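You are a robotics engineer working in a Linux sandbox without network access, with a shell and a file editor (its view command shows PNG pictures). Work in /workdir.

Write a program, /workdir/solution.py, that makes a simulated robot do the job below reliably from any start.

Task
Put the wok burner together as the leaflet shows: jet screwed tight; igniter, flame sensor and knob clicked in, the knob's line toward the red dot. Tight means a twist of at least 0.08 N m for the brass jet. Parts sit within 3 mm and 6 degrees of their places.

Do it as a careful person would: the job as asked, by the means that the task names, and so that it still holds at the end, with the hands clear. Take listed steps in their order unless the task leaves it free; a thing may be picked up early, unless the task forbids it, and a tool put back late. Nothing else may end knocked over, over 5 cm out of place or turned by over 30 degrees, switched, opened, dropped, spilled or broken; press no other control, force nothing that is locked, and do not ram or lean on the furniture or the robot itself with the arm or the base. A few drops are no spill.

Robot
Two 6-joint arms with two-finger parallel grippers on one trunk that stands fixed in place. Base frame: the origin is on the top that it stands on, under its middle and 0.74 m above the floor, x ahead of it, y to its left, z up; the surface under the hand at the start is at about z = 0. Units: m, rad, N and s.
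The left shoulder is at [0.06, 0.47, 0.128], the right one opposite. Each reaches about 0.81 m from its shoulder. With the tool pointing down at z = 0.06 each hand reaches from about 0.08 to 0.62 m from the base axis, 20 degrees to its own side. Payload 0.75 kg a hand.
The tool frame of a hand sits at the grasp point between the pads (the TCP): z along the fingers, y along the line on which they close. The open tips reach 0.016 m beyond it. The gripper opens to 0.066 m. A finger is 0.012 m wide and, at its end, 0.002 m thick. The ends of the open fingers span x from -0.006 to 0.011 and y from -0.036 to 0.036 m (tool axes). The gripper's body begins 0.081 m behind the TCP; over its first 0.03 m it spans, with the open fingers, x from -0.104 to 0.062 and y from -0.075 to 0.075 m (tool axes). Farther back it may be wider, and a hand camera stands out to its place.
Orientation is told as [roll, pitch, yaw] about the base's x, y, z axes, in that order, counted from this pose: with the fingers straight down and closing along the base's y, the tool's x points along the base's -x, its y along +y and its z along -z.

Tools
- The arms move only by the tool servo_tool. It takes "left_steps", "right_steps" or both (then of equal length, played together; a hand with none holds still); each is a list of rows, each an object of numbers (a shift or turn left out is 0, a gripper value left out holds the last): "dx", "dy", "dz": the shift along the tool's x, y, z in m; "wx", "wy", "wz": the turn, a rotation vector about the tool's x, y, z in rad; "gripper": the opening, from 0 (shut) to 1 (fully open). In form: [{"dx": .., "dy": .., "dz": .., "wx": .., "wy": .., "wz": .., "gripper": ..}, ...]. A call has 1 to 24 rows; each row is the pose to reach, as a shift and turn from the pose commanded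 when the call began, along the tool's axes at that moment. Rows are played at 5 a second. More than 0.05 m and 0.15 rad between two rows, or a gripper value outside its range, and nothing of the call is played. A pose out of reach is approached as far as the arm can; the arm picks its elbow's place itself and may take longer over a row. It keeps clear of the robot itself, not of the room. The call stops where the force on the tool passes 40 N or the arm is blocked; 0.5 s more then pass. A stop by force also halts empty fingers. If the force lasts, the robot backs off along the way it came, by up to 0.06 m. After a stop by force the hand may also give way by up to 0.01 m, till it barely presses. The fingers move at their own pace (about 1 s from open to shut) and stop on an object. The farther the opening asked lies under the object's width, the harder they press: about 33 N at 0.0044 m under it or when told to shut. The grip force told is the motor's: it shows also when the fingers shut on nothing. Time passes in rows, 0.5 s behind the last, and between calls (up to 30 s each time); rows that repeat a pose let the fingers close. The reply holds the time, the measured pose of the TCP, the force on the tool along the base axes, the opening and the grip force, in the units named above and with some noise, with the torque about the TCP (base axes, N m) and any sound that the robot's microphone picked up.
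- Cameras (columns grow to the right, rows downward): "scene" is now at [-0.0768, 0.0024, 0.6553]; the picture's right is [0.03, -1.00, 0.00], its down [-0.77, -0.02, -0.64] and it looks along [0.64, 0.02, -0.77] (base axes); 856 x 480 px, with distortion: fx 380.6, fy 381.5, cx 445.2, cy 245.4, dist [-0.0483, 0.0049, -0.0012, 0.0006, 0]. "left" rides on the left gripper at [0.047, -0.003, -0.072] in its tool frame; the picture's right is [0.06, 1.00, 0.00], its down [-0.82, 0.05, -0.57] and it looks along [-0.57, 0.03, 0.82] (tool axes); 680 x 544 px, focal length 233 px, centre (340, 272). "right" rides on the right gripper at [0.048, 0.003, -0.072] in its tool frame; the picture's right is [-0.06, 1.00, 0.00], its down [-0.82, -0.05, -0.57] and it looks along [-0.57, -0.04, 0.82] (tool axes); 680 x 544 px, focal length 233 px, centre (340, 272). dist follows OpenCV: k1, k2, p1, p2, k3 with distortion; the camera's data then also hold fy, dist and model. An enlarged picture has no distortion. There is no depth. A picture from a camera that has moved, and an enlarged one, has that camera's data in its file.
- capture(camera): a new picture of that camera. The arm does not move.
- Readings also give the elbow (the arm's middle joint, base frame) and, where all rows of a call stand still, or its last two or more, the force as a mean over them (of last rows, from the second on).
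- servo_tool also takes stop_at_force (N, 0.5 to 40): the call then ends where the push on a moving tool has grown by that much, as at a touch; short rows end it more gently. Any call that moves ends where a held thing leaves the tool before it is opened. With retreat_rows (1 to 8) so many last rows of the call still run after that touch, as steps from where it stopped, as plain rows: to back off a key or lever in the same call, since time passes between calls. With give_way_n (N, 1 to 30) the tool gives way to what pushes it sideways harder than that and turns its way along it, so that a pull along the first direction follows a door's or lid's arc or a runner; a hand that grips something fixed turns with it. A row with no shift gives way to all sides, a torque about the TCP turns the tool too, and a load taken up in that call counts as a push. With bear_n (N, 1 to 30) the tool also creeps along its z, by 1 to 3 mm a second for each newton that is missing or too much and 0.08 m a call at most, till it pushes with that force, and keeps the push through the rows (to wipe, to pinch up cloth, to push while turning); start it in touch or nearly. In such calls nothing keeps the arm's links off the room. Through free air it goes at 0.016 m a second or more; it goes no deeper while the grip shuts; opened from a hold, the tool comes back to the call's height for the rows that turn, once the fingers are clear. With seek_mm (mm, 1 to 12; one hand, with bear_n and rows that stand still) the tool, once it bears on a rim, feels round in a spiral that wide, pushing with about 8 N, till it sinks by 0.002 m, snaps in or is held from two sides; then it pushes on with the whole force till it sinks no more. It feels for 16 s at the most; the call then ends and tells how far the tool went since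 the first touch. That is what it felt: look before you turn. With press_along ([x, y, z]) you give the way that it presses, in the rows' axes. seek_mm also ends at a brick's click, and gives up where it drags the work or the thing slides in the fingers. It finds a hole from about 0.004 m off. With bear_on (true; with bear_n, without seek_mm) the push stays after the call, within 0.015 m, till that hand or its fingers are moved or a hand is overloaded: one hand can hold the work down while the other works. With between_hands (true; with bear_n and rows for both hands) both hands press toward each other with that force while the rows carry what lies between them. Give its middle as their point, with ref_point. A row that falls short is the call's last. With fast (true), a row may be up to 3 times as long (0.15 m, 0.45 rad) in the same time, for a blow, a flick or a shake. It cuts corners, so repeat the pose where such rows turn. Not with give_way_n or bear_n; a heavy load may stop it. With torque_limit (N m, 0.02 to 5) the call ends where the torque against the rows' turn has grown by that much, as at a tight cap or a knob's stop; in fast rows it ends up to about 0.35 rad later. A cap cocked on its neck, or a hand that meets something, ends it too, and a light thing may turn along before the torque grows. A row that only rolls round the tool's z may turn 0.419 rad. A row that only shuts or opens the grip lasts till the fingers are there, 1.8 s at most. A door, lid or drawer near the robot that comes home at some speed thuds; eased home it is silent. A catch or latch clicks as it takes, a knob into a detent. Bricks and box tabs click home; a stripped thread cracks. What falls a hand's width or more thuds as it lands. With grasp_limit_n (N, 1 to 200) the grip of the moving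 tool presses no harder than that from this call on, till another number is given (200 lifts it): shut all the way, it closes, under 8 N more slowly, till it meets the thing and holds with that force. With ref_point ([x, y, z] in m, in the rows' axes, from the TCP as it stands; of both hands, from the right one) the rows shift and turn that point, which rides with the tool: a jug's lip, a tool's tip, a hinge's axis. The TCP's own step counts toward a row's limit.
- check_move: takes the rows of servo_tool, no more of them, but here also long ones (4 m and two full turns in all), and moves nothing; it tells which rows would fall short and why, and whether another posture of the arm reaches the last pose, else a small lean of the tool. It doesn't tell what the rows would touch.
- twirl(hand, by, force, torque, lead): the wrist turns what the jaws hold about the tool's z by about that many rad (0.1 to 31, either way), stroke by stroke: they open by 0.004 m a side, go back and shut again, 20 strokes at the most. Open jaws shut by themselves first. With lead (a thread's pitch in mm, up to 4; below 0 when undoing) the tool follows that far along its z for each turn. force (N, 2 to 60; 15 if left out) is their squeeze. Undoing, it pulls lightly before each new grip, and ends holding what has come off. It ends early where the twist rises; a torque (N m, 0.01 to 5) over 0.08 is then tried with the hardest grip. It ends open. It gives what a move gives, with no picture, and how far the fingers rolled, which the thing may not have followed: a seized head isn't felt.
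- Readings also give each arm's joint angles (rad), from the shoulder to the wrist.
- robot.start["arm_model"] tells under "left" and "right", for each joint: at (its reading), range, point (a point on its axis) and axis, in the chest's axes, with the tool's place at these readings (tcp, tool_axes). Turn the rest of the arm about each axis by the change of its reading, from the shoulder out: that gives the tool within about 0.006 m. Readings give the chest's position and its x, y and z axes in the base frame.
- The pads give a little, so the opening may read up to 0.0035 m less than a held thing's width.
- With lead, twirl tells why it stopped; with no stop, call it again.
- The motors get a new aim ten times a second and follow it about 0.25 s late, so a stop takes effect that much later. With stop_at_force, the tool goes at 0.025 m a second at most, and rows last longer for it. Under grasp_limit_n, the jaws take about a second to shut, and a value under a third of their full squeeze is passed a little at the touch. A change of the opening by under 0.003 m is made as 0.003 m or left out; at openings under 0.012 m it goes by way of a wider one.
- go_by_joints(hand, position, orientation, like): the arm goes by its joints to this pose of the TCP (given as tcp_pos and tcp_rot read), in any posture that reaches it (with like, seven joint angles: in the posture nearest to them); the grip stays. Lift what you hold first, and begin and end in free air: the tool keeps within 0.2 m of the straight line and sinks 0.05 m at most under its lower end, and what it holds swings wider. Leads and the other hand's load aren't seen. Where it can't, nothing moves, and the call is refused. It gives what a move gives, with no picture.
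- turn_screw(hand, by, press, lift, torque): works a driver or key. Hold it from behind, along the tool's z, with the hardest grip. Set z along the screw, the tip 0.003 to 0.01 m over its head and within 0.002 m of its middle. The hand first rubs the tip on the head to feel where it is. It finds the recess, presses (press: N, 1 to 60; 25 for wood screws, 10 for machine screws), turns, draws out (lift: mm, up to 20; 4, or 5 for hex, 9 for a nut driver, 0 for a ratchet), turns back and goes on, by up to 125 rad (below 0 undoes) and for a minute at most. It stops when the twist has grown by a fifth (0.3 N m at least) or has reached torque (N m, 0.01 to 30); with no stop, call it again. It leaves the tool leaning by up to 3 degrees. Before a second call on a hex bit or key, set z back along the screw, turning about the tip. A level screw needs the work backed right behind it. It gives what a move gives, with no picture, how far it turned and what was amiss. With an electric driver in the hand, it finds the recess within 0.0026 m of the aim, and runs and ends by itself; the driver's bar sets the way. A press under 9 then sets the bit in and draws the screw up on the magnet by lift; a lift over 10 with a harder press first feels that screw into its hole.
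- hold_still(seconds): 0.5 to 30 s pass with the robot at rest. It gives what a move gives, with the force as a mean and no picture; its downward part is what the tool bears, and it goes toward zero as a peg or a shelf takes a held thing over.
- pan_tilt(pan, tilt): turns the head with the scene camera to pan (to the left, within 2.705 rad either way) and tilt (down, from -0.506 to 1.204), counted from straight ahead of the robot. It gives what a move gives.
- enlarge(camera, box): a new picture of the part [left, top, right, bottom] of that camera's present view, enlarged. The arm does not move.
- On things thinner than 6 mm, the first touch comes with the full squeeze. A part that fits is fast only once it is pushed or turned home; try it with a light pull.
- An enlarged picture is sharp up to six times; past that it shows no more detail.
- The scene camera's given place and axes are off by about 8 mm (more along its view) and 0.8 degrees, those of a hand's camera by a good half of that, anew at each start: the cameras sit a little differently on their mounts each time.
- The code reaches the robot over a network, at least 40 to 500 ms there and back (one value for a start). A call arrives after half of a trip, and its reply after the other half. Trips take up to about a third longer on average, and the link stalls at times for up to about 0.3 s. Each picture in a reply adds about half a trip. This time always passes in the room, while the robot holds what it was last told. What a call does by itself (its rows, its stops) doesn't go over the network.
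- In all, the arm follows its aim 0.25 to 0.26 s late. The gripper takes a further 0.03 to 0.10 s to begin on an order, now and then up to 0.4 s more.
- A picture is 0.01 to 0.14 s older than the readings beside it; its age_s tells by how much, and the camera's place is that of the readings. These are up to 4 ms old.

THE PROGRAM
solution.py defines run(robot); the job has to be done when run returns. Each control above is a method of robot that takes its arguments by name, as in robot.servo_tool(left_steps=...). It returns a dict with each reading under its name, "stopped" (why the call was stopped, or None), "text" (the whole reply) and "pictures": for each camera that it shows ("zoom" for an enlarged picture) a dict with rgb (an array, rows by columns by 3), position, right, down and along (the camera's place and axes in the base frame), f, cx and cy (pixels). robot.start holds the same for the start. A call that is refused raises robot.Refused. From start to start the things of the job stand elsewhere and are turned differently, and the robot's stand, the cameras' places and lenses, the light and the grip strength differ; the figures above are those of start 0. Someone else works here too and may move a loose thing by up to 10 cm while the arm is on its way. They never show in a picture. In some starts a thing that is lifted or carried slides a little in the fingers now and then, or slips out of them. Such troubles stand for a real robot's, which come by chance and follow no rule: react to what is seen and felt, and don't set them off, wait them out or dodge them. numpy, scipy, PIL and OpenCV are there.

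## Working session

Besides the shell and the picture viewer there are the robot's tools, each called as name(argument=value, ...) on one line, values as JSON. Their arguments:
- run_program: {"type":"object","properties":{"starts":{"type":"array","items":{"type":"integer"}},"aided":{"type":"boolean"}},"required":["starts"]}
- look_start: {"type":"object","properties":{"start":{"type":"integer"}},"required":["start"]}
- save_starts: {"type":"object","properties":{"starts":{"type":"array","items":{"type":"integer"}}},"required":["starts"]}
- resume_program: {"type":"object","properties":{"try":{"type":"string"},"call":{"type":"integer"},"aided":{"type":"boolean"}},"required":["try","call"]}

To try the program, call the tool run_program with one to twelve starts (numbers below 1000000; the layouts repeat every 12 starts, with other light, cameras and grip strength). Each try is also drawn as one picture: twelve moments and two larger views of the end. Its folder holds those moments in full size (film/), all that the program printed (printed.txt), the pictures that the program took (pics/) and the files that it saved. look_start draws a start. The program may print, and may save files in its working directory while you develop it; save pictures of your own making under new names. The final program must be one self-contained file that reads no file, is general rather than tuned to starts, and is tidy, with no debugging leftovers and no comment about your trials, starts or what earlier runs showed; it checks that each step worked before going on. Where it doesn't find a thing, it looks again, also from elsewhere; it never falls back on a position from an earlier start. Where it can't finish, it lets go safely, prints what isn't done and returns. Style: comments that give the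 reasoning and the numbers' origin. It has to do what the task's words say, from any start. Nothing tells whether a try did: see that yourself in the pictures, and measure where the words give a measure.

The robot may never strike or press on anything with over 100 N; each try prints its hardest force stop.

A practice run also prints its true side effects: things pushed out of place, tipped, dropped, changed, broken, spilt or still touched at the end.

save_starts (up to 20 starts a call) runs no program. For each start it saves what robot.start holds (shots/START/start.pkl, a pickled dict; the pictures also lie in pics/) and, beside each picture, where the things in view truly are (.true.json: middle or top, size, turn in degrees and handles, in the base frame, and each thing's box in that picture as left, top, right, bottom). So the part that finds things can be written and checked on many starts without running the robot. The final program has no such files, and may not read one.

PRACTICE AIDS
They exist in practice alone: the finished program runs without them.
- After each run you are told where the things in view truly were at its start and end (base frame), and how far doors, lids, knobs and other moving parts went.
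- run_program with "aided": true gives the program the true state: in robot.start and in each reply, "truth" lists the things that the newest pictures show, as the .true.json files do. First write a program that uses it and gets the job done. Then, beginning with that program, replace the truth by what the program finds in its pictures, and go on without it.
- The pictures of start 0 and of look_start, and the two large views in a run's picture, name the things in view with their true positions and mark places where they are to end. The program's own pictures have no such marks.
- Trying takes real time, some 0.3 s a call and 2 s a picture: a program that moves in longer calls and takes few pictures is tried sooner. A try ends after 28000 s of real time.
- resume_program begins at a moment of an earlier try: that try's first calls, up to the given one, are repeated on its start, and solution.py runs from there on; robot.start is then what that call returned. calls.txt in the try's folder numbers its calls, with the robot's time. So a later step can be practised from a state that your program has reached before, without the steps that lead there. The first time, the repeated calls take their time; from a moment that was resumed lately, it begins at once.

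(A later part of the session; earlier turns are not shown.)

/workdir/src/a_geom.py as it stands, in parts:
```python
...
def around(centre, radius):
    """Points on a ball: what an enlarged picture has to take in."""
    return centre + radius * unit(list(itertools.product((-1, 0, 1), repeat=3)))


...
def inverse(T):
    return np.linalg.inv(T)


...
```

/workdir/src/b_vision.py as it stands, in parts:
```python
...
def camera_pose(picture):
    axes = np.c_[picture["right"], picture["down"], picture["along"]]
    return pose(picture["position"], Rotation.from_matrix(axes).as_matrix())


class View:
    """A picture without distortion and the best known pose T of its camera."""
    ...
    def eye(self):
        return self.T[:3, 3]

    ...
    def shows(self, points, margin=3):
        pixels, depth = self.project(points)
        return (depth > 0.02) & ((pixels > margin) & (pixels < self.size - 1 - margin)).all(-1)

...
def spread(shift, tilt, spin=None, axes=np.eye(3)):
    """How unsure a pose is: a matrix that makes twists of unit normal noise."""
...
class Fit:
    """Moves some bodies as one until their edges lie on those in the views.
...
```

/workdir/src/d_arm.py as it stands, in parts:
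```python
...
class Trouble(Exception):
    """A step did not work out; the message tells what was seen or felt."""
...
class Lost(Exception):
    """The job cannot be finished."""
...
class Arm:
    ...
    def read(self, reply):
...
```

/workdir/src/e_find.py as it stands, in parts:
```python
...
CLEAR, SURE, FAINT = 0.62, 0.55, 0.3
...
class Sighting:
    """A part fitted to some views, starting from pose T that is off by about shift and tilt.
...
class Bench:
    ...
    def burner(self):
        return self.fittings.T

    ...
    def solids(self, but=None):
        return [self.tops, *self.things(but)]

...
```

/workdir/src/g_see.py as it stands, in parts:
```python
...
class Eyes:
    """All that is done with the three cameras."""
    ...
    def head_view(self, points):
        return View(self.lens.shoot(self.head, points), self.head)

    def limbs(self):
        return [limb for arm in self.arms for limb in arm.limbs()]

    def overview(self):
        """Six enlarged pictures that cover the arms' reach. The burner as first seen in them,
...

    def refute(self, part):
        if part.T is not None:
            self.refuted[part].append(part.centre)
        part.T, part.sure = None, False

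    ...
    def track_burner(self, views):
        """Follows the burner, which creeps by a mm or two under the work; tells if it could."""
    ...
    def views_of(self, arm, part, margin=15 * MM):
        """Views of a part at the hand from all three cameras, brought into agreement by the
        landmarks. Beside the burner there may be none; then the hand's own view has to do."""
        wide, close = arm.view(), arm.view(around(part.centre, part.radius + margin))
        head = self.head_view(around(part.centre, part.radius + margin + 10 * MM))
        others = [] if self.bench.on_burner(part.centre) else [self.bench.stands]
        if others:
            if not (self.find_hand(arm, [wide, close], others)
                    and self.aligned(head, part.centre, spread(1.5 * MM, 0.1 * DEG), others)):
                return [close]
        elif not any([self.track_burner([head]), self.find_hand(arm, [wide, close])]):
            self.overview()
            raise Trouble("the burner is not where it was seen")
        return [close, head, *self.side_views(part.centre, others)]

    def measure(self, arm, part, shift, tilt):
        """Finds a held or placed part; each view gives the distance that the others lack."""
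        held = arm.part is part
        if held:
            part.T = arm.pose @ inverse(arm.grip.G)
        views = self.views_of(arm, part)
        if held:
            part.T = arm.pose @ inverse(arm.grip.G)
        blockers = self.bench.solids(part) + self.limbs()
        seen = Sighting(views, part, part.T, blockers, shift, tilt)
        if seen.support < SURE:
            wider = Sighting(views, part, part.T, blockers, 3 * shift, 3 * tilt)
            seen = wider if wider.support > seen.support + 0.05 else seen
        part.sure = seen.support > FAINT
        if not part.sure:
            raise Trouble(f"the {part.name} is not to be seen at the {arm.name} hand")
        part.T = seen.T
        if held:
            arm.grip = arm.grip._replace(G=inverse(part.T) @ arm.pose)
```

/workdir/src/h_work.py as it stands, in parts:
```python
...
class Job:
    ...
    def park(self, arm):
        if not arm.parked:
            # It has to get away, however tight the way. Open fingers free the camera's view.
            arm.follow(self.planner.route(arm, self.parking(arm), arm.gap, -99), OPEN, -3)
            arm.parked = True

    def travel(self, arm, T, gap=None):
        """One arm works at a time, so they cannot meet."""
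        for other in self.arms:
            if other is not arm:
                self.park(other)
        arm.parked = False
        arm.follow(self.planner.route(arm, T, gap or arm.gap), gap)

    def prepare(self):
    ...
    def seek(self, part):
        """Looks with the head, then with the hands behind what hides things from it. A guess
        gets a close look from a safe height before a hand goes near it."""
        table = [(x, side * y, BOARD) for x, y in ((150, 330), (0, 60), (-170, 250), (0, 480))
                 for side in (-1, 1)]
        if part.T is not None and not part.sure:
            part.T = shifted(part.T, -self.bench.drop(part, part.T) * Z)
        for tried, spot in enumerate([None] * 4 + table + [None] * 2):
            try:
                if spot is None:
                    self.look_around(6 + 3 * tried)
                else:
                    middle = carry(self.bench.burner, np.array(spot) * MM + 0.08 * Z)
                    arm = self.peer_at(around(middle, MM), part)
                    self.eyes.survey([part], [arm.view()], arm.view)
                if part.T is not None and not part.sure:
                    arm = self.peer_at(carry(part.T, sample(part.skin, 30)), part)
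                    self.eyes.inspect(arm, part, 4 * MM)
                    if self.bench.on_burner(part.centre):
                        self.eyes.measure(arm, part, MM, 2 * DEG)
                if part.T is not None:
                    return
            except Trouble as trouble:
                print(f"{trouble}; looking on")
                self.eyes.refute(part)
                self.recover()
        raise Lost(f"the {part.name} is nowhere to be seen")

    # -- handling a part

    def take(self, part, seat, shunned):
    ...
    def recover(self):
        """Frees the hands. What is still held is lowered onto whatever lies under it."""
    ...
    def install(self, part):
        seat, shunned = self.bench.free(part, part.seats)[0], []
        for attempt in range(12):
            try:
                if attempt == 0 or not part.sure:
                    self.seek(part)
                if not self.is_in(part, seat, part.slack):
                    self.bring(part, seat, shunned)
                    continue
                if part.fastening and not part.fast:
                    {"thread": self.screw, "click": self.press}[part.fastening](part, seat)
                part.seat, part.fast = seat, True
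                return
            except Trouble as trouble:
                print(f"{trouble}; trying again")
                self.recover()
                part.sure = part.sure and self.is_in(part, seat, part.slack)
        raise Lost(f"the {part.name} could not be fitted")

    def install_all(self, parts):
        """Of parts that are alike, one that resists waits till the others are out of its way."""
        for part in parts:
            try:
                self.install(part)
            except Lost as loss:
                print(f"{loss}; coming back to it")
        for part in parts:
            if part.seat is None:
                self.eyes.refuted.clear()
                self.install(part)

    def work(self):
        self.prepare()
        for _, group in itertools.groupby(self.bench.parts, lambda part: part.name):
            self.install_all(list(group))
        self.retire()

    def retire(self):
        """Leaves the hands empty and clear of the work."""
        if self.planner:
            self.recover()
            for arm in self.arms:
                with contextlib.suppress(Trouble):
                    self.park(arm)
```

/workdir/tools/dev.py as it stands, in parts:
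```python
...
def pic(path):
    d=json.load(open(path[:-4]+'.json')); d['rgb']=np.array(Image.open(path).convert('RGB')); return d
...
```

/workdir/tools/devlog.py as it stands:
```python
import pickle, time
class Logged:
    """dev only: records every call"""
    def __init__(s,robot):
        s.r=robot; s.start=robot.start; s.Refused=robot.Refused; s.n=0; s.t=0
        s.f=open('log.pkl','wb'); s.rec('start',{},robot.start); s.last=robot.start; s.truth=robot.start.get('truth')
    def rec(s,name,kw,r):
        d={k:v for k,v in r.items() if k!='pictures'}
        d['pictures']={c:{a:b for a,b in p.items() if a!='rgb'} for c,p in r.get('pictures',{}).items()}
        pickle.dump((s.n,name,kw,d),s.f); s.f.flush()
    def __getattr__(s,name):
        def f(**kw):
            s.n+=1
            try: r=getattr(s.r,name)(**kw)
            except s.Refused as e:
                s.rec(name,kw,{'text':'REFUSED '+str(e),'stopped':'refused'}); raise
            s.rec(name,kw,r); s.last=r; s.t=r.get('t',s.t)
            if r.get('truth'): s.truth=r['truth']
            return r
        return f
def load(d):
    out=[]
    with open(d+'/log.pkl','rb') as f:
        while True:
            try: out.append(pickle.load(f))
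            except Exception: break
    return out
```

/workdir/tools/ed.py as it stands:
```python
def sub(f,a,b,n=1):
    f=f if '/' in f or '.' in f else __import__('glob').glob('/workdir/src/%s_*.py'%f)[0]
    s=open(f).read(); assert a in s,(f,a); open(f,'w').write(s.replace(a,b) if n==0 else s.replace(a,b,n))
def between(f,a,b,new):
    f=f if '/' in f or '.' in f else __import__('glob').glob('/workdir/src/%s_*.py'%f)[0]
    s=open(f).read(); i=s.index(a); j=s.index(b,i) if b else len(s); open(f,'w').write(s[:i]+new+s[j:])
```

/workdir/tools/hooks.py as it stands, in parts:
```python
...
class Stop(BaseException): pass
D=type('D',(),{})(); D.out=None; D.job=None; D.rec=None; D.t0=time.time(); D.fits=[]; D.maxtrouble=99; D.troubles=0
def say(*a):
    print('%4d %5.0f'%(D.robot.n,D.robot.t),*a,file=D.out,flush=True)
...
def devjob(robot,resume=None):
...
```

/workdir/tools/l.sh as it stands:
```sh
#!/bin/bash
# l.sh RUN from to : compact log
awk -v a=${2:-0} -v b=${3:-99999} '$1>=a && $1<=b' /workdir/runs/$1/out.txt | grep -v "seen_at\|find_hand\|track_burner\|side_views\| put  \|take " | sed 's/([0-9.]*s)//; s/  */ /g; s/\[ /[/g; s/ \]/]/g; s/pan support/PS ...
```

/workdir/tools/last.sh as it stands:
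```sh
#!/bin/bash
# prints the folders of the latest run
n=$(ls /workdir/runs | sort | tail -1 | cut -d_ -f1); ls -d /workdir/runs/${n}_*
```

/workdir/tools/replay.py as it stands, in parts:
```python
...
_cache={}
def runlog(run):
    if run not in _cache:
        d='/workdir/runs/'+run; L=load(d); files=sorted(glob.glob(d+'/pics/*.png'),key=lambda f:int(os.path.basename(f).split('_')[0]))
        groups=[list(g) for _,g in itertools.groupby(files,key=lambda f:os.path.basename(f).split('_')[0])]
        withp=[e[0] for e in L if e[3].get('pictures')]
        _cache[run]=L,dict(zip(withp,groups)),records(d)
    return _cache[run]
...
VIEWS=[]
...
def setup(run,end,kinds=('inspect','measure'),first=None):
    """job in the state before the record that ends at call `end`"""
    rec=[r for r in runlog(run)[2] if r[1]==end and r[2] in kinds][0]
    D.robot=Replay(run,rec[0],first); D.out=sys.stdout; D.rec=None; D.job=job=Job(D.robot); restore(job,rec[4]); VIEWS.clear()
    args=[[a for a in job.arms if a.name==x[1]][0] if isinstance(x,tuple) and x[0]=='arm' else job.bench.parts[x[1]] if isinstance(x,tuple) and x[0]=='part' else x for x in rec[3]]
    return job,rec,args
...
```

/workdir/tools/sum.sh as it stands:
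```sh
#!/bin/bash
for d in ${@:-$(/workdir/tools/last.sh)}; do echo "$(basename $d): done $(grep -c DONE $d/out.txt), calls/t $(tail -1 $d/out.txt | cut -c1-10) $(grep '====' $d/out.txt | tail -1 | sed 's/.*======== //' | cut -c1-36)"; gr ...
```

```bash
cd /workdir && cat tools/replay.py; sed -n '/^class Sighting/,/^class /p' src/e_find.py; grep -n "SURE\b.*=\|FAINT.*=\|def credible" -A3 src/*.py | head -40; sed -n '/^class Fit/,/^class /p' src/b_vision.py
```

```text
# dev only: replays a logged inspect / measure offline
exec(open('/workdir/tools/dev.py').read()); exec(open('/workdir/tools/hooks.py').read())
_cache={}
def runlog(run):
    if run not in _cache:
        d='/workdir/runs/'+run; L=load(d); files=sorted(glob.glob(d+'/pics/*.png'),key=lambda f:int(os.path.basename(f).split('_')[0]))
        groups=[list(g) for _,g in itertools.groupby(files,key=lambda f:os.path.basename(f).split('_')[0])]
        withp=[e[0] for e in L if e[3].get('pictures')]
        _cache[run]=L,dict(zip(withp,groups)),records(d)
    return _cache[run]
class Replay:
    Refused=RuntimeError
    def __init__(s,run,n,first=None):
        s.L,s.files,_=runlog(run); s.n=n; s.t=0; L0,f0,_=runlog(first or run)
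        s.start=dict(L0[0][3],pictures={f.split('_')[-1][:-4]:pic(f) for f in f0[0]}); s.truth=s.start.get('truth')
    def reply(s,n):
        r=s.L[n][3]
        if r.get('truth'): s.truth=r['truth']
        return dict(r,pictures={f.split('_')[-1][:-4]:pic(f) for f in s.files.get(n,[])})
    def __getattr__(s,name):
        def f(**kw):
            s.n+=1; assert s.L[s.n][1]==name,(s.n,s.L[s.n][1],name); return s.reply(s.n)
        return f
VIEWS=[]
_vi=View.__init__
def _view(self,*a): _vi(self,*a); VIEWS.append(self)
View.__init__=_view
def setup(run,end,kinds=('inspect','measure'),first=None):
    """job in the state before the record that ends at call `end`"""
    rec=[r for r in runlog(run)[2] if r[1]==end and r[2] in kinds][0]
    D.robot=Replay(run,rec[0],first); D.out=sys.stdout; D.rec=None; D.job=job=Job(D.robot); restore(job,rec[4]); VIEWS.clear()
    args=[[a for a in job.arms if a.name==x[1]][0] if isinstance(x,tuple) and x[0]=='arm' else job.bench.parts[x[1]] if isinstance(x,tuple) and x[0]=='part' else x for x in rec[3]]
    return job,rec,args
def redo(run,end,first=None):
    job,rec,args=setup(run,end,first=first)
    try: getattr(job.eyes,rec[2])(*args)
    except Trouble as e: print('TROUBLE',e)
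    return job,args[0],args[1],list(VIEWS)
def show(run,ends,sc=.7,first=None,out='/tmp/a.png',cols=3):
    ims=[]
    for end in ends:
        job,arm,part,views=redo(run,end,first)
        for v in views:
            im=draw(v,[job.bench.fittings],job.bench.things()[1:]+job.eyes.limbs(),color=(255,0,255))
            draw(v,[Body(fingers(arm.gap)[:2],arm.pose)],job.bench.things(),im,(0,200,255))
            if part.T is not None: draw(v,[part],job.bench.solids(part)+job.eyes.limbs(),im)
            ims.append(im)
    mont(ims,cols,out,sc)
if __name__=='__main__' and len(sys.argv)>2: show(sys.argv[1],[int(x) for x in sys.argv[2:]])
class Sighting:
    """A part fitted to some views, starting from pose T that is off by about shift and tilt.
    steady: its slope is known, so it turns about the vertical alone."""

    def __init__(self, views, part, T, blockers, shift, tilt, steady=False):
        def unsure(spin):
            S = spread(shift, tilt, spin, T[:3, :3])
            S[3:5] *= 0.01 if steady else 1
            return S

        grain = float(np.clip(max(shift, tilt * part.radius) / 2, 0.7 * MM, 2 * MM))
        model = part.outline if part.marks else part
        fit = Fit(views, [model.at(T)], blockers, carry(T, part.middle),
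                  unsure(tilt if part.folds and not part.marks else 1e-4), grain)
        if part.marks:
            T = spin_marks(views, part, fit.M @ T, blockers)
            fit = Fit(views, [part.at(T)], blockers, carry(T, part.middle), unsure(5 * DEG), MM, False)
        self.T = fit.M @ T
        self.paint = paint_match(views, part.at(self.T), blockers)
        # Few edges agree by chance more easily than many.
        self.support = fit.support * min(fit.count / 40, 1)
        self.merit = fit.support * fit.count / (fit.count + 6) + UPRIGHT * self.T[2, 2]
        self.rank = self.merit + PAINT * self.paint


def guesses(view, part, centre, blockers):
    """Rough poses of the part near a point, one for each attitude, the likeliest first."""
    reach = np.clip(part.radius, 15 * MM, 22 * MM)     # a half hidden patch lies off the middle
    steps = np.arange(-reach, reach, 1.2 * MM)
    across = turn_onto(Z, unit(centre - view.eye))[:, :2]
    shifts = np.array(list(itertools.product(steps, steps))) @ across.T
    shifts = shifts[np.linalg.norm(shifts, axis=1) < reach]
    moves = view.project(centre + shifts)[0] - view.project(centre)[0]
    near = centre + (part.skin - part.middle) * 1.2
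    hiding = [body for body in blockers if isinstance(body, Part)
              and np.isfinite(body.cut(near, unit(view.eye - near))).any()]
    paint, tried = likeness(tones(view.level(1)), *COLOURS[part.colour]).astype(np.float32), []
    for R in attitudes(part):
        T = part.about(centre, R)
        trace = Trace(view, [part.outline.at(T)], hiding, centre)
        if len(trace.points):
            pixels = np.float32(view.project(carry(T, sample(part.coat, 20)))[0][:, None] + moves)
            scores = (trace.scores(np.c_[shifts, 0 * shifts], 1.5 * MM, 80) + UPRIGHT * R[2, 2]
                      + PAINT * cv2.remap(paint, pixels / 2, None, cv2.INTER_NEAREST).mean(0)
                      - 0.2 * (shifts ** 2).sum(1) / reach ** 2)
            lean = abs(part.rests - angle_between(R[:, 2], Z)).min()
            tried.append((scores.max() - 0.15 * lean, shifted(T, shifts[scores.argmax()])))
    return [T for _, T in sorted(tried, key=lambda entry: -entry[0])]


class Silhouette:
src/e_find.py:16:CLEAR, SURE, FAINT = 0.62, 0.55, 0.3
src/e_find.py-17-PAINT = 0.3                 # what the right colour counts beside them
src/e_find.py-18-UPRIGHT = 0.03              # decides between upright and upside down where both fit alike
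src/e_find.py-19-
--
src/e_find.py:42:def credible(support, paint):
src/e_find.py-43-    """Clear edges are enough, since glossy paint mirrors its surroundings; faint ones
src/e_find.py-44-    need the right colour too."""
src/e_find.py-45-    return support + min(paint, SURE - FAINT) > SURE + 0.05
class Fit:
    """Moves some bodies as one until their edges lie on those in the views.

    M is that motion, support the share of the visible edges that were found, and
    cover the covariance of the twist that is left about the pivot."""

    def __init__(self, views, bodies, blockers, pivot, unsure, grain=2 * MM, search=True):
        self.pivot, self.unsure = pivot, unsure
        self.M, self.support, self.count = np.eye(4), 0.0, 0
        self.cover = unsure @ unsure.T
        traces = self.trace(views, bodies, blockers)
        if not traces:
            return
        starts = self.search(traces, grain) if search else [np.eye(4)]
        tried = [self.refine(traces, M, grain * np.array([1, 0.7, 0.5, 0.3])) for M in starts]
        self.M = max(tried, key=lambda result: result[1])[0]
        self.traces = self.trace(views, bodies, blockers)
        if self.traces:
            reaches = np.geomspace(max(grain / 2, 0.4 * MM), 0.25 * MM, 6)
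            self.M, self.support, self.cover = self.refine(self.traces, self.M, reaches)
            self.count = sum(len(trace.points) for trace in self.traces)

    def trace(self, views, bodies, blockers):
        """The edges that show after the motion so far, carried back to before it."""
        moved, back = [body.at(self.M @ body.T) for body in bodies], inverse(self.M)
        traces = [Trace(view, moved, blockers, self.pivot) for view in views]
        for trace in traces:
            trace.points = carry(back, trace.points)
            trace.tangents = trace.tangents @ self.M[:3, :3]
        return [trace for trace in traces if len(trace.points) >= 8]

    def search(self, traces, grain, count=2500, rounds=4, kept=4):
        """Tries random twists, breeds the best, and gives a few that differ."""
        random = np.random.default_rng(0)
        shares = np.sqrt([len(trace.points) for trace in traces])
        swarm = random.normal(size=(count, 6))
        for k in range(rounds):
            twists = swarm @ self.unsure.T
            coarse = grain * (2 if k < 2 else 1)
            merit = shares @ [trace.scores(twists, coarse) for trace in traces] / shares.sum()
            order = np.argsort(0.002 * (swarm ** 2).sum(1) - merit)
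            parents = swarm[order[:40]]
            swarm = np.repeat(parents, count // 80, axis=0)
            swarm = np.r_[parents, swarm + 0.4 * 0.55 ** k * random.normal(size=swarm.shape)]
        moves = np.vstack([trace.rates / trace.scale[:, None, None] for trace in traces])[::5]
        chosen = [np.zeros(6)]
        for twist in twists[order[:150]]:
            if len(chosen) < kept and all(
                    np.sqrt(((moves @ (twist - other)) ** 2).sum(1).mean()) > grain / 2
                    for other in chosen):
                chosen.append(twist)
        return [motion(twist, self.pivot) for twist in chosen]

    def refine(self, traces, M, reaches):
        """Least squares on the distances to the nearest edges, with a shrinking reach."""
        prior = np.linalg.inv(self.unsure @ self.unsure.T)
        for reach in reaches:
            H, g, found = prior.copy(), -prior @ twist_of(M, self.pivot), []
            for trace in traces:
                trace.place(M, self.pivot)
                offset, pixels, strength = trace.measure(reach)
                found.append(strength * np.exp(-0.5 * (offset / pixels) ** 2))
                J = np.einsum("ni,nij->nj", trace.normals, trace.rates)
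                weighted = J.T * (found[-1] * strength / pixels ** 2)
                H, g = H + weighted @ J, g + weighted @ offset
            M = motion(np.linalg.solve(H, g), carry(M, self.pivot)) @ M
        weights = np.concatenate([trace.weights for trace in traces])
        return M, float(np.average(np.concatenate(found), weights=weights)), np.linalg.inv(H)
```

```bash
cd /workdir && cat > tools/review.py <<'E'
exec(open('/workdir/tools/replay.py').read().split("if __name__")[0])
import collections
stats=collections.defaultdict(list)
for run in sys.argv[1:]:
    L,files,recs=runlog(run)
    for rec in [r for r in recs if r[2]=='install'][1:]:
        job,_,_=setup(run,rec[1],('install',))
        n=rec[0]+1
        while not(L[n][1]=='enlarge'): n+=1
        last=max(k for k in range(n) if L[k][3].get('left_tcp_pos'))
        for a in job.arms: a.read(L[last][3])
        views=[View(pic(files[k][0]),job.eyes.head@inverse(camera_pose(L[1][3]['pictures']['scene']) if 0 else np.eye(4))) for k in range(n,n+6)] if 0 else None
        D.robot.n=n-1; D.out=open('/dev/null','w')
        job.eyes.lens.frame=pic([f for k in sorted(files) for f in files[k] if f.endswith('scene.png')][1]) if 0 else job.eyes.lens.frame
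        try: views=job.eyes.overview()
        except AssertionError as e: print('skip',run,n,e); continue
        b=job.bench
        for part in b.parts:
            if part.seat is None: continue
            vs=[v for v in views if v.shows(part.centre)]
            bl=b.solids(part)+job.eyes.limbs()
            t=time.time()
            f=Fit(vs,[part.outline.at(part.T) if part.marks else part],bl,part.centre,spread(.5*MM,.7*DEG),0.7*MM,False)
            stats[part.name].append((f.support,f.count,run[-3:],n))
        VIEWS.clear()
    _cache.clear()
for k,v in stats.items():
    v=sorted(x for x in v if x[1]>0); print(k,len(v),'median %.2f'%np.median([x[0] for x in v]) if v else '',' '.join('%.2f/%d@%s:%d'%x for x in v[:9]))
pickle.dump(dict(stats),open('/tmp/review.pkl','wb'))
E
sed -n '/^class View/,/^class Trace/p' src/b_vision.py
```

```text
class View:
    """A picture without distortion and the best known pose T of its camera."""

    def __init__(self, picture, T):
        self.rgb, self.f, self.T = np.asarray(picture["rgb"]), picture["f"], T
        # The cameras count from the corner of the first pixel, arrays from its middle.
        self.centre = np.array([picture["cx"], picture["cy"]]) - 0.5
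        self.size = np.array(self.rgb.shape[1::-1])
        # In logarithms an edge is as strong in the shade as in the light; the added
        # constant keeps the grain of black areas down.
        self.levels = [np.log(cv2.GaussianBlur(self.rgb.astype(np.float32), (0, 0), 0.8) + 30)]
        self.responses = {}

    @property
    def eye(self):
        return self.T[:3, 3]

    def level(self, k):
        """The picture halved k times."""
        while len(self.levels) <= k:
            self.levels.append(cv2.pyrDown(self.levels[-1]))
        return self.levels[k]

    def project(self, points):
        local = carry(inverse(self.T), points)
        depth = np.maximum(local[..., 2], 1e-4)
        return self.f * local[..., :2] / depth[..., None] + self.centre, depth

    def rays(self, pixels):
        flat = (np.atleast_2d(pixels) - self.centre) / self.f
        return unit(np.c_[flat, np.ones(len(flat))]) @ self.T[:3, :3].T

    def shows(self, points, margin=3):
        pixels, depth = self.project(points)
        return (depth > 0.02) & ((pixels > margin) & (pixels < self.size - 1 - margin)).all(-1)

    def response(self, k):
        """For each direction a map from 0 to 1: is there an edge with that normal close by?"""
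        if k not in self.responses:
            gx, gy = (cv2.Sobel(self.level(k), -1, *d, scale=1 / 8) for d in ((1, 0), (0, 1)))
            xx, yy, xy = (gx * gx).sum(2), (gy * gy).sum(2), (gx * gy).sum(2)
            maps = []
            for angle in np.arange(DIRECTIONS) * 2 * np.pi / DIRECTIONS:
                match = (float(np.cos(angle)) * (xx - yy) + float(np.sin(angle)) * 2 * xy)
                match = (match / (xx + yy + EDGE ** 2)).clip(0) ** 2
                match[[0, -1]], match[:, [0, -1]] = 0, 0
                maps.append(match)
            self.responses[k] = np.array(maps)
        return self.responses[k]


class Lens:
    """Takes whole or enlarged pictures with one camera."""

    def __init__(self, robot, name):
        self.robot, self.name = robot, name
        self.frame = View(robot.start["pictures"][name], None)

    def shoot(self, T, points=None):
        """With points: enlarged till they just fit, as seen from camera pose T, by six at most."""
        if points is None:
            return self.robot.capture(camera=self.name)["pictures"][self.name]
        self.frame.T, size = T, self.frame.size
        pixels = self.frame.project(points)[0].clip(0, size)
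        half = size * np.clip((np.ptp(pixels, axis=0) / size).max(), 1 / 6, 1) / 2
        middle = ((pixels.min(0) + pixels.max(0)) / 2).clip(half, size - half)
        area = np.r_[middle - half, middle + half].round().astype(int).tolist()
        return self.robot.enlarge(camera=self.name, box=area)["pictures"]["zoom"]


class Trace:
```

```bash
cd /workdir && sed -i '/if 0 else/d' tools/review.py && time python3 tools/review.py $(cd runs; ls -d 039_*)
```

```text
jet 48 median 0.58 0.53/228@197:497 0.55/228@197:226 0.55/228@197:155 0.55/228@199:153 0.56/228@192:165 0.56/228@192:370 0.56/228@199:304 0.57/228@199:227 0.57/228@192:231
igniter 156 median 0.52 0.42/267@202:691 0.42/268@202:740 0.42/268@202:805 0.44/126@197:851 0.44/156@193:1075 0.45/230@202:1023 0.45/154@201:341 0.45/230@202:950 0.45/126@197:938
flame sensor 144 median 0.58 0.52/153@197:497 0.52/153@197:775 0.52/153@197:720 0.53/153@197:640 0.53/153@197:603 0.53/153@197:851 0.53/153@197:1022 0.53/153@197:938 0.53/153@197:534
mixing tube 132 median 0.52 0.04/25@200:565 0.06/25@200:609 0.07/25@200:714 0.07/25@200:930 0.09/25@200:795 0.10/25@200:1053 0.10/25@200:1007 0.29/24@203:547 0.31/25@195:598
burner head 120 median 0.65 0.56/103@197:1096 0.57/102@197:1059 0.58/109@197:1022 0.58/125@194:1207 0.58/109@197:851 0.58/111@193:852 0.58/108@197:938 0.58/125@200:1053 0.58/102@193:946
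flame ring 95 median 0.83 0.64/11@195:462 0.65/13@195:560 0.66/12@195:499 0.77/66@203:770 0.78/75@203:584 0.78/63@198:1148 0.79/75@203:643 0.79/66@203:729 0.79/523@192:485
cover ring 96 median 0.79 0.24/742@200:609 0.25/659@200:1007 0.25/701@200:714 0.25/701@200:930 0.25/660@200:1053 0.25/701@200:795 0.27/750@200:565 0.75/713@192:874 0.75/671@192:1098
crown 84 median 0.70 0.51/65@200:930 0.51/65@200:1007 0.51/64@200:795 0.51/65@200:1053 0.53/65@200:609 0.53/65@200:714 0.56/12@196:1390 0.58/12@196:978 0.59/9@199:944
centre disc 72 median 0.68 0.62/304@203:770 0.62/304@203:811 0.63/304@195:739 0.63/304@195:598 0.63/304@195:776 0.63/304@192:982 0.64/304@203:884 0.64/304@195:694 0.64/304@203:680
pan support 168 median 0.74 0.68/126@197:851 0.68/193@192:874 0.69/193@192:747 0.69/193@192:982 0.69/126@197:1022 0.69/126@197:938 0.69/126@197:1059 0.69/193@192:1039 0.69/195@192:1098
bezel 12 median 0.82 0.78/214@192:1098 0.80/202@194:1207 0.81/206@195:776 0.81/206@198:1193 0.81/210@203:884 0.82/254@193:1075 0.82/404@197:1096 0.83/402@201:863 0.83/375@202:1132
real	1m38.681s
user	1m37.236s
sys	0m0.688s
```

```bash
cd /workdir && cat tools/ed.py | head -20; cat > /tmp/e.py <<'E'
exec(open('/workdir/tools/ed.py').read())
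sub('g','''    def refute(self, part):''','''    def dislodged(self):
        """The seated parts that the head no longer sees in their seats. Of one that is mostly
        hidden by now, it can tell nothing."""
        view, found = self.head_view(around(self.bench.burner[:3, 3] + 30 * MM * Z, 0.12)), []
        self.track_burner([view])
        for part in self.bench.parts:
            if part.seat is not None:
                blockers = self.bench.solids(part) + self.limbs()
                there = Fit([view], [part], blockers, part.centre, spread(0.5 * MM, 0.7 * DEG),
                            0.7 * MM, search=False)
                other = Sighting([view], part, part.T, blockers, 3 * MM, 4 * DEG)
                if there.count > 80 and there.support < max(FAINT, other.support - 0.2):
                    found.append(part)
        return found

    def refute(self, part):''')
sub('h','''    def work(self):
        self.prepare()
        for _, group in itertools.groupby(self.bench.parts, lambda part: part.name):
            self.install_all(list(group))
        self.retire()
''','''    def assemble(self):
        """Goes through the leaflet. Most parts just rest on each other, so after each step
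        the earlier ones are looked at again."""
        parts = self.bench.parts
        for _ in range(len(parts) + 2):
            name = next((part.name for part in parts if part.seat is None), None)
            if name is None:
                return
            self.install_all([part for part in parts if part.seat is None and part.name == name])
            for arm in self.arms:
                self.park(arm)
            for part in self.eyes.dislodged():
                print(f"the {part.name} has left its seat; fitting it again")
                part.seat, part.sure, part.fast = None, False, False
        raise Lost("parts keep leaving their seats")

    def work(self):
        self.prepare()
        self.assemble()
''')
E
python3 /tmp/e.py; grep -n "def around" -A6 src/*.py; sed -n '/^class Bench/,/def search/p' src/e_find.py
```

```text
def sub(f,a,b,n=1):
    f=f if '/' in f or '.' in f else __import__('glob').glob('/workdir/src/%s_*.py'%f)[0]
    s=open(f).read(); assert a in s,(f,a); open(f,'w').write(s.replace(a,b) if n==0 else s.replace(a,b,n))
def between(f,a,b,new):
    f=f if '/' in f or '.' in f else __import__('glob').glob('/workdir/src/%s_*.py'%f)[0]
    s=open(f).read(); i=s.index(a); j=s.index(b,i) if b else len(s); open(f,'w').write(s[:i]+new+s[j:])
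src/a_geom.py:65:def around(centre, radius):
src/a_geom.py-66-    """Points on a ball: what an enlarged picture has to take in."""
src/a_geom.py-67-    return centre + radius * unit(list(itertools.product((-1, 0, 1), repeat=3)))
src/a_geom.py-68-
src/a_geom.py-69-
src/a_geom.py-70-def sample(points, count):
src/a_geom.py-71-    return points[np.linspace(0, len(points) - 1, count).astype(int)]
class Bench:
    """What is known of the burner, of the furniture around it and of the parts."""

    def __init__(self, burner, feet):
        self.parts = kit()
        self.fittings, self.tops = Body(FITTINGS, burner), Body([BASE, *TOPS], burner)
        self.stands, self.bounds = Body(STANDS, burner), Body(BOUNDS, burner)
        self.feet, self.mast = feet, Body([MAST], pose())

    @property
    def burner(self):
        return self.fittings.T

    def move_burner(self, T):
        """The burner stands loose on the board, and takes along what is on it."""
        M = levelled(T, self.burner[2, 3]) @ inverse(self.burner)
        for body in [self.fittings] + [part for part in self.things()[2:] if self.on_burner(part.centre)]:
            body.T = M @ body.T
        base = Block(carry(inverse(self.tops.T) @ self.burner, BASE.corners) / MM)
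        self.tops = Body([base, *TOPS], self.tops.T)

    def on_burner(self, point):
        return BASE.distance(carry(inverse(self.burner), [point]) * [1, 1, 0] - MM * Z)[0] < 0

    def things(self, but=None):
        """All that stands on the tops."""
        return [self.fittings, self.stands] + [
            part for part in self.parts if part is not but and part.T is not None]

    def solids(self, but=None):
        return [self.tops, *self.things(but)]

    def obstacles(self, but=None):
        return [*self.things(but), self.bounds, *self.feet, self.mast]

    def free(self, part, seats, racks=()):
        """Those of some seats on the burner and racks on the board that no other part is in."""
        taken = [other.T[:3, 3] for other in self.things(part)[2:] if other.name == part.name]
        places = [Place(self.stands, T) for T in racks] + [Place(self.fittings, T) for T in seats]
        return [place for place in places
                if all(length(place.T[:3, 3] - foot) > 20 * MM for foot in taken)]

    def grounded(self, part, T, eye):
        """Slides a part along the line of sight till it rests on something, as one picture
        tells its direction far better than its distance. None if it could not lie so."""
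        bearers = [self.tops, self.fittings, self.stands] + [
            other for other in self.things(part)[2:] if self.holder(other, other.T)]
        skin = carry(T, sample(part.skin, 300))
        shifts = np.arange(-24, 24, 0.8)[:, None] * MM * unit(carry(T, part.middle) - eye)
        room = distances(bearers, (skin + shifts[:, None]).reshape(-1, 3), 4 * MM)
        room = room.reshape(len(shifts), -1)
        # It rests where it touches something on all sides of its weight.
        outward = (skin - skin.mean(0)) @ np.array([heading(k * 30 * DEG) for k in range(12)]).T
        rests = [k for k, gaps in enumerate(room) if abs(gaps.min()) < 1.5 * MM
                 and outward[gaps < 3 * MM].max(0).min() > -4 * MM]
        return shifted(T, shifts[min(rests, key=lambda k: abs(room[k].min()))]) if rests else None

    def heights(self, points, but=None):
        """How high whatever stands under these points reaches."""
        above = np.atleast_2d(points) * [1, 1, 0] + 0.3 * Z
        return 0.3 - first_cut(self.solids(but), above, 0 * above - Z)

    def drop(self, part, T):
        """How far a part in that pose can sink before it lies on something."""
        skin = carry(T, part.skin)
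        return float(np.clip((skin[:, 2] - self.heights(skin, part)).min(), 0, 0.2))

    def holder(self, part, T):
        """The seat or rack in which a part in that pose stands, if any."""
        return next((place for place in self.free(part, part.seats, RACKS)
                     if length((place.T - T)[:2, 3]) < 12 * MM and abs(T[2, 2]) > 0.8), None)

    def rim(self, part, T):
        """How far a part in that pose has to rise to be free."""
        return part.depth if self.holder(part, T) else 0.0

    def place_of(self, part):
        """Where the part is. A holder tells that better than a picture does."""
        holder = self.holder(part, part.T)
        ground = self.fittings if self.on_burner(part.centre) else self.stands
        T = matched(part, holder.T, part.T) if holder else part.T
        return Place(ground, inverse(ground.T) @ T)

    def level_around(self, part, centre):
        around = [centre + share * part.radius * heading(k * 22.5 * DEG)
                  for k in range(16) for share in (0.5, 1.1)]
        return np.ptp(self.heights(around, part).clip(-1)) < 2 * MM

    def settled(self, part, T, eye):
        """Like grounded; and with nothing to lean on, the part lies at rest."""
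        centre, tilt = carry(T, part.middle), angle_between(T[:3, 2], Z)
        if isinstance(part, Support):
            up = max(part.UPS @ T[:3, :3].T, key=lambda up: up[2])
            T = motion(np.r_[0, 0, 0, turn_vector(turn_onto(up, Z))], carry(T, part.skin.mean(0))) @ T
        elif self.level_around(part, centre):
            rest = min(part.rests, key=lambda rest: abs(rest - tilt))
            axis = np.sin(rest) * heading(bearing(T[:3, 2])) + np.cos(rest) * Z
            T = part.about(centre, turn_onto(T[:3, 2], axis) @ T[:3, :3])
        return self.grounded(part, T, eye)

    def recognise(self, view, part, centre, blockers):
        """The best sighting of the part near a point, in a pose in which it could lie."""
        if isinstance(part, Support):
            return self.recognise_support([view], part, centre, blockers)
        sightings, axes = [], []
        for T in guesses(view, part, centre, blockers)[:30]:
            T = self.settled(part, T, view.eye) if len(sightings) < 4 else None
            if T is not None and all(angle_between(T[:3, 2], a) > 2 * MM / part.radius for a in axes):
                seen = Sighting([view], part, T, blockers, 2 * MM, 3 * MM / part.radius)
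                axes += [T[:3, 2], seen.T[:3, 2]]
                seen.T = self.settled(part, seen.T, view.eye)
                if seen.T is not None:
                    sightings.append(seen)
        return max(sightings, key=lambda seen: seen.rank, default=None)

    def recognise_support(self, views, part, centre, blockers):
        """Mirrored in depth, a support has nearly the same outline. A second view tells the
        two apart, and so does whether it could lie there."""
        found, tried, eye = [], [], views[0].eye
        for merit, rough in tumbles(views, part, centre, blockers):
            for T in (self.settled(part, rough, eye), rough):
                # The sums are 1 + 2 cos of the angle between two poses: 18 and 6 degrees.
                if T is not None and len(found) < 10 and (T * rough)[:3, :3].sum() > 2.9 and all(
                        (T * other)[:3, :3].sum() < 2.99 for other in tried):
                    seen = Sighting(views, part, T, blockers, 2.5 * MM, 4 * DEG)
                    resting = self.grounded(part, seen.T, eye)
                    seen.T = seen.T if resting is None or views[1:] else resting
                    found.append((seen.support + merit / 2 + 0.1 * (resting is not None)
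                                  - 0.2 * self.clashes(part, seen.T), seen))
                    tried += [T, seen.T]
        return max(found, key=lambda entry: entry[0])[1]

    def clashes(self, part, T):
        return distances(self.things(part), carry(T, part.skin), MM).min() < -3 * MM

    def search(self, chart, part, hiders, closer, count):
```

```bash
cd /workdir && cat > /tmp/e.py <<'E'
exec(open('/workdir/tools/ed.py').read())
sub('h','''            for arm in self.arms:
                self.park(arm)
            for part in self.eyes.dislodged():''','''            self.stand_back()
            for part in self.eyes.dislodged():''')
sub('h','''    def travel(self, arm, T, gap=None):''','''    def stand_back(self):
        for arm in self.arms:
            with contextlib.suppress(Trouble):
                self.park(arm)

    def travel(self, arm, T, gap=None):''')
sub('h','''            self.recover()
            for arm in self.arms:
                with contextlib.suppress(Trouble):
                    self.park(arm)
''','''            self.recover()
            self.stand_back()
''')
E
python3 /tmp/e.py; cat >> tools/hooks.py <<'E'
_dl=Eyes.dislodged
def _dislodged(self):
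    n0=len(D.fits); r=_dl(self); f=D.fits[n0+1:]
    say('review',[p.name for p in r],' '.join('%.2f/%d'%x for x in f)); return r
Eyes.dislodged=_dislodged
E
cat > solution.py <<'E'
exec(open('/workdir/tools/dev.py').read()); exec(open('/workdir/tools/hooks.py').read())
def run(robot):
    job=devjob(robot,('039_start200',563)); D.maxtrouble=25
    for p in job.bench.parts:
        if p.seat is not None: p.sure=p.fast=True
    job.bench.parts[9:]=[] if 0 else job.bench.parts[9:]
    inst=job.install
    def limited(part):
        if part.name=='pan support': raise Stop()
        inst(part)
    job.install=limited
    try: job.assemble()
    except (Stop,Lost) as e: say('END',e)
E
```

```text
(no output)
```

resume_program(try="039_start200", call=563, aided=true)

```text
start 200: the program ran to its end; ended at 1389 s after 376 calls; force stops 0; side effects: none; picture: runs/043_start200/film.png
truly, at the start (base frame, m): grey mixing tube middle [0.143, 0.23, 0.007], turned 78.0 degrees; grey burner head middle [0.465, 0.279, 0.017], turned -6.0 degrees; large brass flame ring middle [0.528, 0.453, 0.011], turned 53.0 degrees; black cover ring middle [0.312, 0.399, 0.012], turned -65.0 degrees; small brass crown middle [0.333, -0.14, 0.015], turned -89.0 degrees; black centre disc middle [0.525, -0.379, 0.006], turned -67.0 degrees; black pan support arm middle [0.463, -0.128, 0.045], turned 1.0 degrees; black pan support arm middle [0.464, -0.188, 0.045], turned 1.0 degrees; black pan support arm middle [0.465, -0.248, 0.045], turned 1.0 degrees; black pan support arm middle [0.466, -0.308, 0.045], turned 1.0 degrees; green bezel middle [0.341, -0.315, 0.016], turned -89.0 degrees; brass jet middle [0.225, -0.184, 0.014], turned 39.0 degrees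; white igniter middle [0.217, -0.121, 0.012], turned -41.0 degrees; copper flame sensor middle [0.158, -0.227, 0.0], turned 111.0 degrees; black control knob middle [0.178, -0.358, 0.005], turned -38.0 degrees; steel burner base middle [0.364, 0.061, 0.038], turned -89.0 degrees
truly, at the end (base frame, m): grey mixing tube middle [0.377, 0.061, 0.064], turned 124.0 degrees; grey burner head middle [0.376, 0.061, 0.081], turned 31.0 degrees; large brass flame ring middle [0.376, 0.061, 0.089], turned 101.0 degrees; black cover ring middle [0.381, 0.055, 0.101], turned -103.0 degrees; small brass crown middle [0.377, 0.061, 0.092], turned -41.0 degrees; black centre disc middle [0.377, 0.062, 0.101], turned 95.0 degrees; black pan support arm middle [0.463, -0.128, 0.045], turned 1.0 degrees; black pan support arm middle [0.464, -0.188, 0.045], turned 1.0 degrees; black pan support arm middle [0.465, -0.248, 0.045], turned 1.0 degrees; black pan support arm middle [0.466, -0.308, 0.045], turned 1.0 degrees; green bezel middle [0.341, -0.315, 0.016], turned -89.0 degrees; white igniter middle [0.375, 0.13, 0.073], turned -99.0 degrees; copper flame sensor middle [0.378, -0.008, 0.073], turned -82.0 degrees; black control knob middle [0.178, -0.358, 0.005], turned -38.0 degrees
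the burner is not where it was seen; trying again
the burner is not where it was seen; trying again
the burner is not where it was seen; trying again
the burner is not where it was seen; trying again
the burner is not where it was seen; looking on
the centre disc is not where it was seen; looking on
the centre disc is nowhere to be seen; coming back to it
the centre disc is not where it was seen; looking on
```

```bash
cd /workdir && d=$(ls -d runs/043*); grep review $d/out.txt; W=190 tools/l.sh $(basename $d) 40 300 | tail -50
```

```text
 120 1008 approach right miss [0.2 -0.1 -0.5 -0. -0.1 0.1] F[14.9, 19.4, 1.0] gap 44.8 
 124 1008 measure right centre disc at [0.4 0.4 52.7] tilt 0.8 yaw 104.9 ERR [0.7 0.7 1.4] tilt 1/1 inhand [-1.3 0. -0.5 0.2 -1.7 0.1] 0.52/661 
 125 1014 feel right miss [0.9 0.6 2.5 0.2 0.1 -0.1] F[-9.1, -11.7, 2.1] gap 44.8 
 126 1015 jaws F[-3.0, -4.5, -1.8] gap 57.6 
 128 1018 move right miss [0.3 -0.2 2.2 0.2 -0.1 0.1] F[-0.5, 1.4, -5.0] gap 57.6 
 137 1018 measure right centre disc at [0.9 0.6 44.5] tilt 0.2 yaw 104.7 ERR [0.2 -0.1 1.2] tilt 0/0 0.57/2835 !!the burner is not where it was seen
 137 1018 RECOVER Trouble: the burner is not where it was seen
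 138 1026 jaws F[9.3, 11.4, 3.4] gap 62.8 
 140 1029 move right miss [-1. 0.8 -1.6 -0.2 0.2 0.3] F[1.8, 2.0, -4.8] gap 62.8 
 147 1033 survey centre disc? ERR [0.2 -0.1 1.2] tilt 0/0; PS? ERR [0.1 0.8 0.] tilt 0/0; pan support? ERR [-0. 0.7 0.] tilt 0/0; pan support? ERR [-0.1 0.7 0.] tilt 0/0; pan support? ERR [-
 148 1041 travel left miss [1.2 1.5 -1.8 0.5 0.1 -0.2] 
 149 1041 inspect left centre disc at [0.9 0.5 44.7] tilt 0.2 yaw 104.7 ERR [0.2 -0.1 1.4] tilt 0/0 0.71/297 
 158 1041 measure left centre disc at [0.9 0.5 44.7] tilt 0.2 yaw 104.7 ERR [0.2 -0.1 1.4] tilt 0/0 0.58/2831 !!the burner is not where it was seen
 158 1041 RECOVER Trouble: the burner is not where it was seen
 159 1050 jaws F[0.0, -1.3, 0.3] gap 66.0 
 161 1053 move left miss [-0.3 0.3 -1.2 0.3 0.1 -0.1] F[0.7, -0.3, -4.8] gap 66.0 
 176 1056 survey centre disc? ERR [90.2 -25.4 -43.4] tilt 0/0; PS? ERR [0.1 0.8 0.] tilt 0/0; pan support? ERR [-0. 0.7 0.] tilt 0/0; pan support? ERR [-0.1 0.7 0.] tilt 0/0; pan support? ER
 177 1075 travel right miss [1.8 -2.9 -2.3 -0.3 0.3 -0.1] 
 178 1075 inspect centre disc none 0.11/177 !!the centre disc is not where it was seen
 178 1075 RECOVER Trouble: the centre disc is not where it was seen
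 179 1078 jaws F[4.0, 2.6, 0.4] gap 65.6 
 181 1080 move right miss [0.9 0.3 2.2 0.2 -0.1 -0.1] F[8.4, 8.8, -1.8] gap 65.6 
 196 1084 survey centre disc? NONE; PS? ERR [0.1 0.8 0.] tilt 0/0; pan support? ERR [-0. 0.7 0.] tilt 0/0; pan support? ERR [-0.1 0.7 0.] tilt 0/0; pan support? ERR [-0.1 0.7 0.] tilt 0/0; b
 210 1084 survey centre disc? NONE; PS? ERR [0.1 0.8 0.] tilt 0/0; pan support? ERR [-0. 0.7 0.] tilt 0/0; pan support? ERR [-0.1 0.7 0.] tilt 0/0; pan support? ERR [-0.1 0.7 0.] tilt 0/0; b
 212 1121 travel right miss [0.4 -0.6 -2.9 0.1 0.1 0.] 
 213 1121 survey centre disc? NONE; PS? ERR [0.1 0.8 0.] tilt 0/0; pan support? ERR [-0. 0.7 0.] tilt 0/0; pan support? ERR [-0.1 0.7 0.] tilt 0/0; pan support? ERR [-0.1 0.7 0.] tilt 0/0; b
 216 1133 travel left miss [-1.7 -2.1 -2.8 0. 0.2 -0.1] 
 217 1133 survey centre disc? NONE; PS? ERR [0.1 0.8 0.] tilt 0/0; pan support? ERR [-0. 0.7 0.] tilt 0/0; pan support? ERR [-0.1 0.7 0.] tilt 0/0; pan support? ERR [-0.1 0.7 0.] tilt 0/0; b
 219 1142 travel right miss [0.4 -2.5 -1.1 -0.3 0.3 -0.] 
 220 1142 survey centre disc? NONE; PS? ERR [0.1 0.8 0.] tilt 0/0; pan support? ERR [-0. 0.7 0.] tilt 0/0; pan support? ERR [-0.1 0.7 0.] tilt 0/0; pan support? ERR [-0.1 0.7 0.] tilt 0/0; b
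 222 1150 travel left miss [-1.6 1.2 -2.6 0. 0.2 -0.2] 
 223 1150 survey centre disc? NONE; PS? ERR [0.1 0.8 0.] tilt 0/0; pan support? ERR [-0. 0.7 0.] tilt 0/0; pan support? ERR [-0.1 0.7 0.] tilt 0/0; pan support? ERR [-0.1 0.7 0.] tilt 0/0; b
 225 1158 travel right miss [-1.8 -0.2 1.5 -0.1 0.2 0.3] 
 226 1158 survey centre disc? NONE; PS? ERR [0.1 0.8 0.] tilt 0/0; pan support? ERR [-0. 0.7 0.] tilt 0/0; pan support? ERR [-0.1 0.7 0.] tilt 0/0; pan support? ERR [-0.1 0.7 0.] tilt 0/0; b
 228 1166 travel left miss [0.7 1.5 0.9 0.4 0.5 -0.1] 
 229 1166 survey centre disc? NONE; PS? ERR [0.1 0.8 0.] tilt 0/0; pan support? ERR [-0. 0.7 0.] tilt 0/0; pan support? ERR [-0.1 0.7 0.] tilt 0/0; pan support? ERR [-0.1 0.7 0.] tilt 0/0; b
 231 1174 travel right miss [-1.6 0.4 -1.2 -0. 0.4 0.3] 
 232 1174 survey centre disc? NONE; PS? ERR [0.1 0.8 0.] tilt 0/0; pan support? ERR [-0. 0.7 0.] tilt 0/0; pan support? ERR [-0.1 0.7 0.] tilt 0/0; pan support? ERR [-0.1 0.7 0.] tilt 0/0; b
 234 1183 travel left miss [1.8 0. -1. 0.1 0.1 -0.2] 
 235 1183 survey centre disc? NONE; PS? ERR [0.1 0.8 0.] tilt 0/0; pan support? ERR [-0. 0.7 0.] tilt 0/0; pan support? ERR [-0.1 0.7 0.] tilt 0/0; pan support? ERR [-0.1 0.7 0.] tilt 0/0; b
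 250 1187 survey centre disc? NONE; PS? ERR [0.1 0.8 0.] tilt 0/0; pan support? ERR [-0. 0.7 0.] tilt 0/0; pan support? ERR [-0.1 0.7 0.] tilt 0/0; pan support? ERR [-0.1 0.7 0.] tilt 0/0; b
 264 1187 survey centre disc? NONE; PS? ERR [0.1 0.8 0.] tilt 0/0; pan support? ERR [-0. 0.7 0.] tilt 0/0; pan support? ERR [-0.1 0.7 0.] tilt 0/0; pan support? ERR [-0.1 0.7 0.] tilt 0/0; b
 264 1187 install ======== centre disc FAILED wall 396 0.24/306 
 278 1187 survey centre disc? ERR [90.6 -24.2 -43.2] tilt 0/0; PS? ERR [0.1 0.8 0.] tilt 0/0; pan support? ERR [-0. 0.7 0.] tilt 0/0; pan support? ERR [-0.1 0.7 0.] tilt 0/0; pan support? ER
 279 1236 travel right miss [-2. -2.7 -2.1 -0.4 0.1 0.] 
 280 1236 inspect centre disc none 0.12/181 !!the centre disc is not where it was seen
 280 1236 RECOVER Trouble: the centre disc is not where it was seen
 281 1238 jaws F[7.3, 6.6, 1.1] gap 65.6 
 283 1241 move right miss [0.1 0.5 0.1 -0.1 0.1 -0.2] F[14.0, 10.9, -1.3] gap 65.6 
 298 1245 survey centre disc? NONE; PS? ERR [0.1 0.8 0.] tilt 0/0; pan support? ERR [-0. 0.7 0.] tilt 0/0; pan support? ERR [-0.1 0.7 0.] tilt 0/0; pan support? ERR [-0.1 0.7 0.] tilt 0/0; b
```

```bash
cd /workdir && cat > /tmp/e.py <<'E'
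exec(open('/workdir/tools/ed.py').read())
between('g','    def dislodged(self):','    def refute(self, part):','''    def review(self):
        """Unseats the parts that the head no longer sees in their seats. Of one that is mostly
        hidden by now, it can tell nothing."""
        view = self.head_view(around(self.bench.burner[:3, 3] + 30 * MM * Z, 0.12))
        self.track_burner([view])
        for part in self.bench.parts:
            if part.seat is not None:
                blockers = self.bench.solids(part) + self.limbs()
                there = Fit([view], [part], blockers, part.centre, spread(0.5 * MM, 0.7 * DEG),
                            0.7 * MM, search=False)
                other = Sighting([view], part, part.T, blockers, 3 * MM, 4 * DEG)
                if there.count > 80 and there.support < max(FAINT, other.support - 0.2):
                    print(f"the {part.name} has left its seat")
                    part.T, part.seat, part.sure, part.fast = other.T, None, False, False

''')
sub('g','''            self.overview()
            raise Trouble("the burner is not where it was seen")''','''            self.overview()
            self.review()
            raise Trouble("the burner is not as it was seen")''')
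between('h','    def install_all(self, parts):','    def work(self):','''    def assemble(self):
        """Goes through the leaflet. Most parts just rest on each other, so after each step the
        earlier ones are looked at again. Of parts that are alike, one that resists waits till
        the others are out of its way."""
        rounds = collections.Counter()
        while left := [part for part in self.bench.parts if part.seat is None]:
            part = min((part for part in left if part.name == left[0].name), key=rounds.__getitem__)
            rounds[part] += 1
            if rounds[part] > 3:
                raise Lost(f"the {part.name} could not be fitted")
            try:
                self.install(part)
            except Lost as loss:
                print(f"{loss}; coming back to it")
                self.eyes.refuted.clear()
            self.stand_back()
            self.eyes.review()

''')
sub('h','''        raise Lost(f"the {part.name} could not be fitted")

    def assemble''','''        raise Lost(f"the {part.name} is still not in its seat")

    def assemble''')
sub('h','''                self.eyes.refute(part)
                self.recover()
        raise Lost''','''                if not part.sure:
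                    self.eyes.refute(part)
                self.recover()
        raise Lost''')
sub('tools/hooks.py','''_dl=Eyes.dislodged
def _dislodged(self):
    n0=len(D.fits); r=_dl(self); f=D.fits[n0+1:]
    say('review',[p.name for p in r],' '.join('%.2f/%d'%x for x in f)); return r
Eyes.dislodged=_dislodged''','''_dl=Eyes.review
def _review(self):
    n0=len(D.fits); s=[p for p in self.bench.parts if p.seat is not None]; _dl(self); f=D.fits[n0+1:]
    say('review',['UNSEATED '+p.name for p in s if p.seat is None],' '.join('%.2f/%d'%x for x in f))
Eyes.review=_review''')
sub('tools/sum.sh','RECOVER\\|','RECOVER\\|UNSEATED\\|')
sub('solution.py','    try: job.assemble()','    try: job.stand_back(); job.eyes.review(); job.assemble()')
E
python3 /tmp/e.py; python3 --version; grep -n install_all tools/*.py
```

```text
Python 3.13.15
tools/sol_drop.py:22:        try: job.install_all(g)
```

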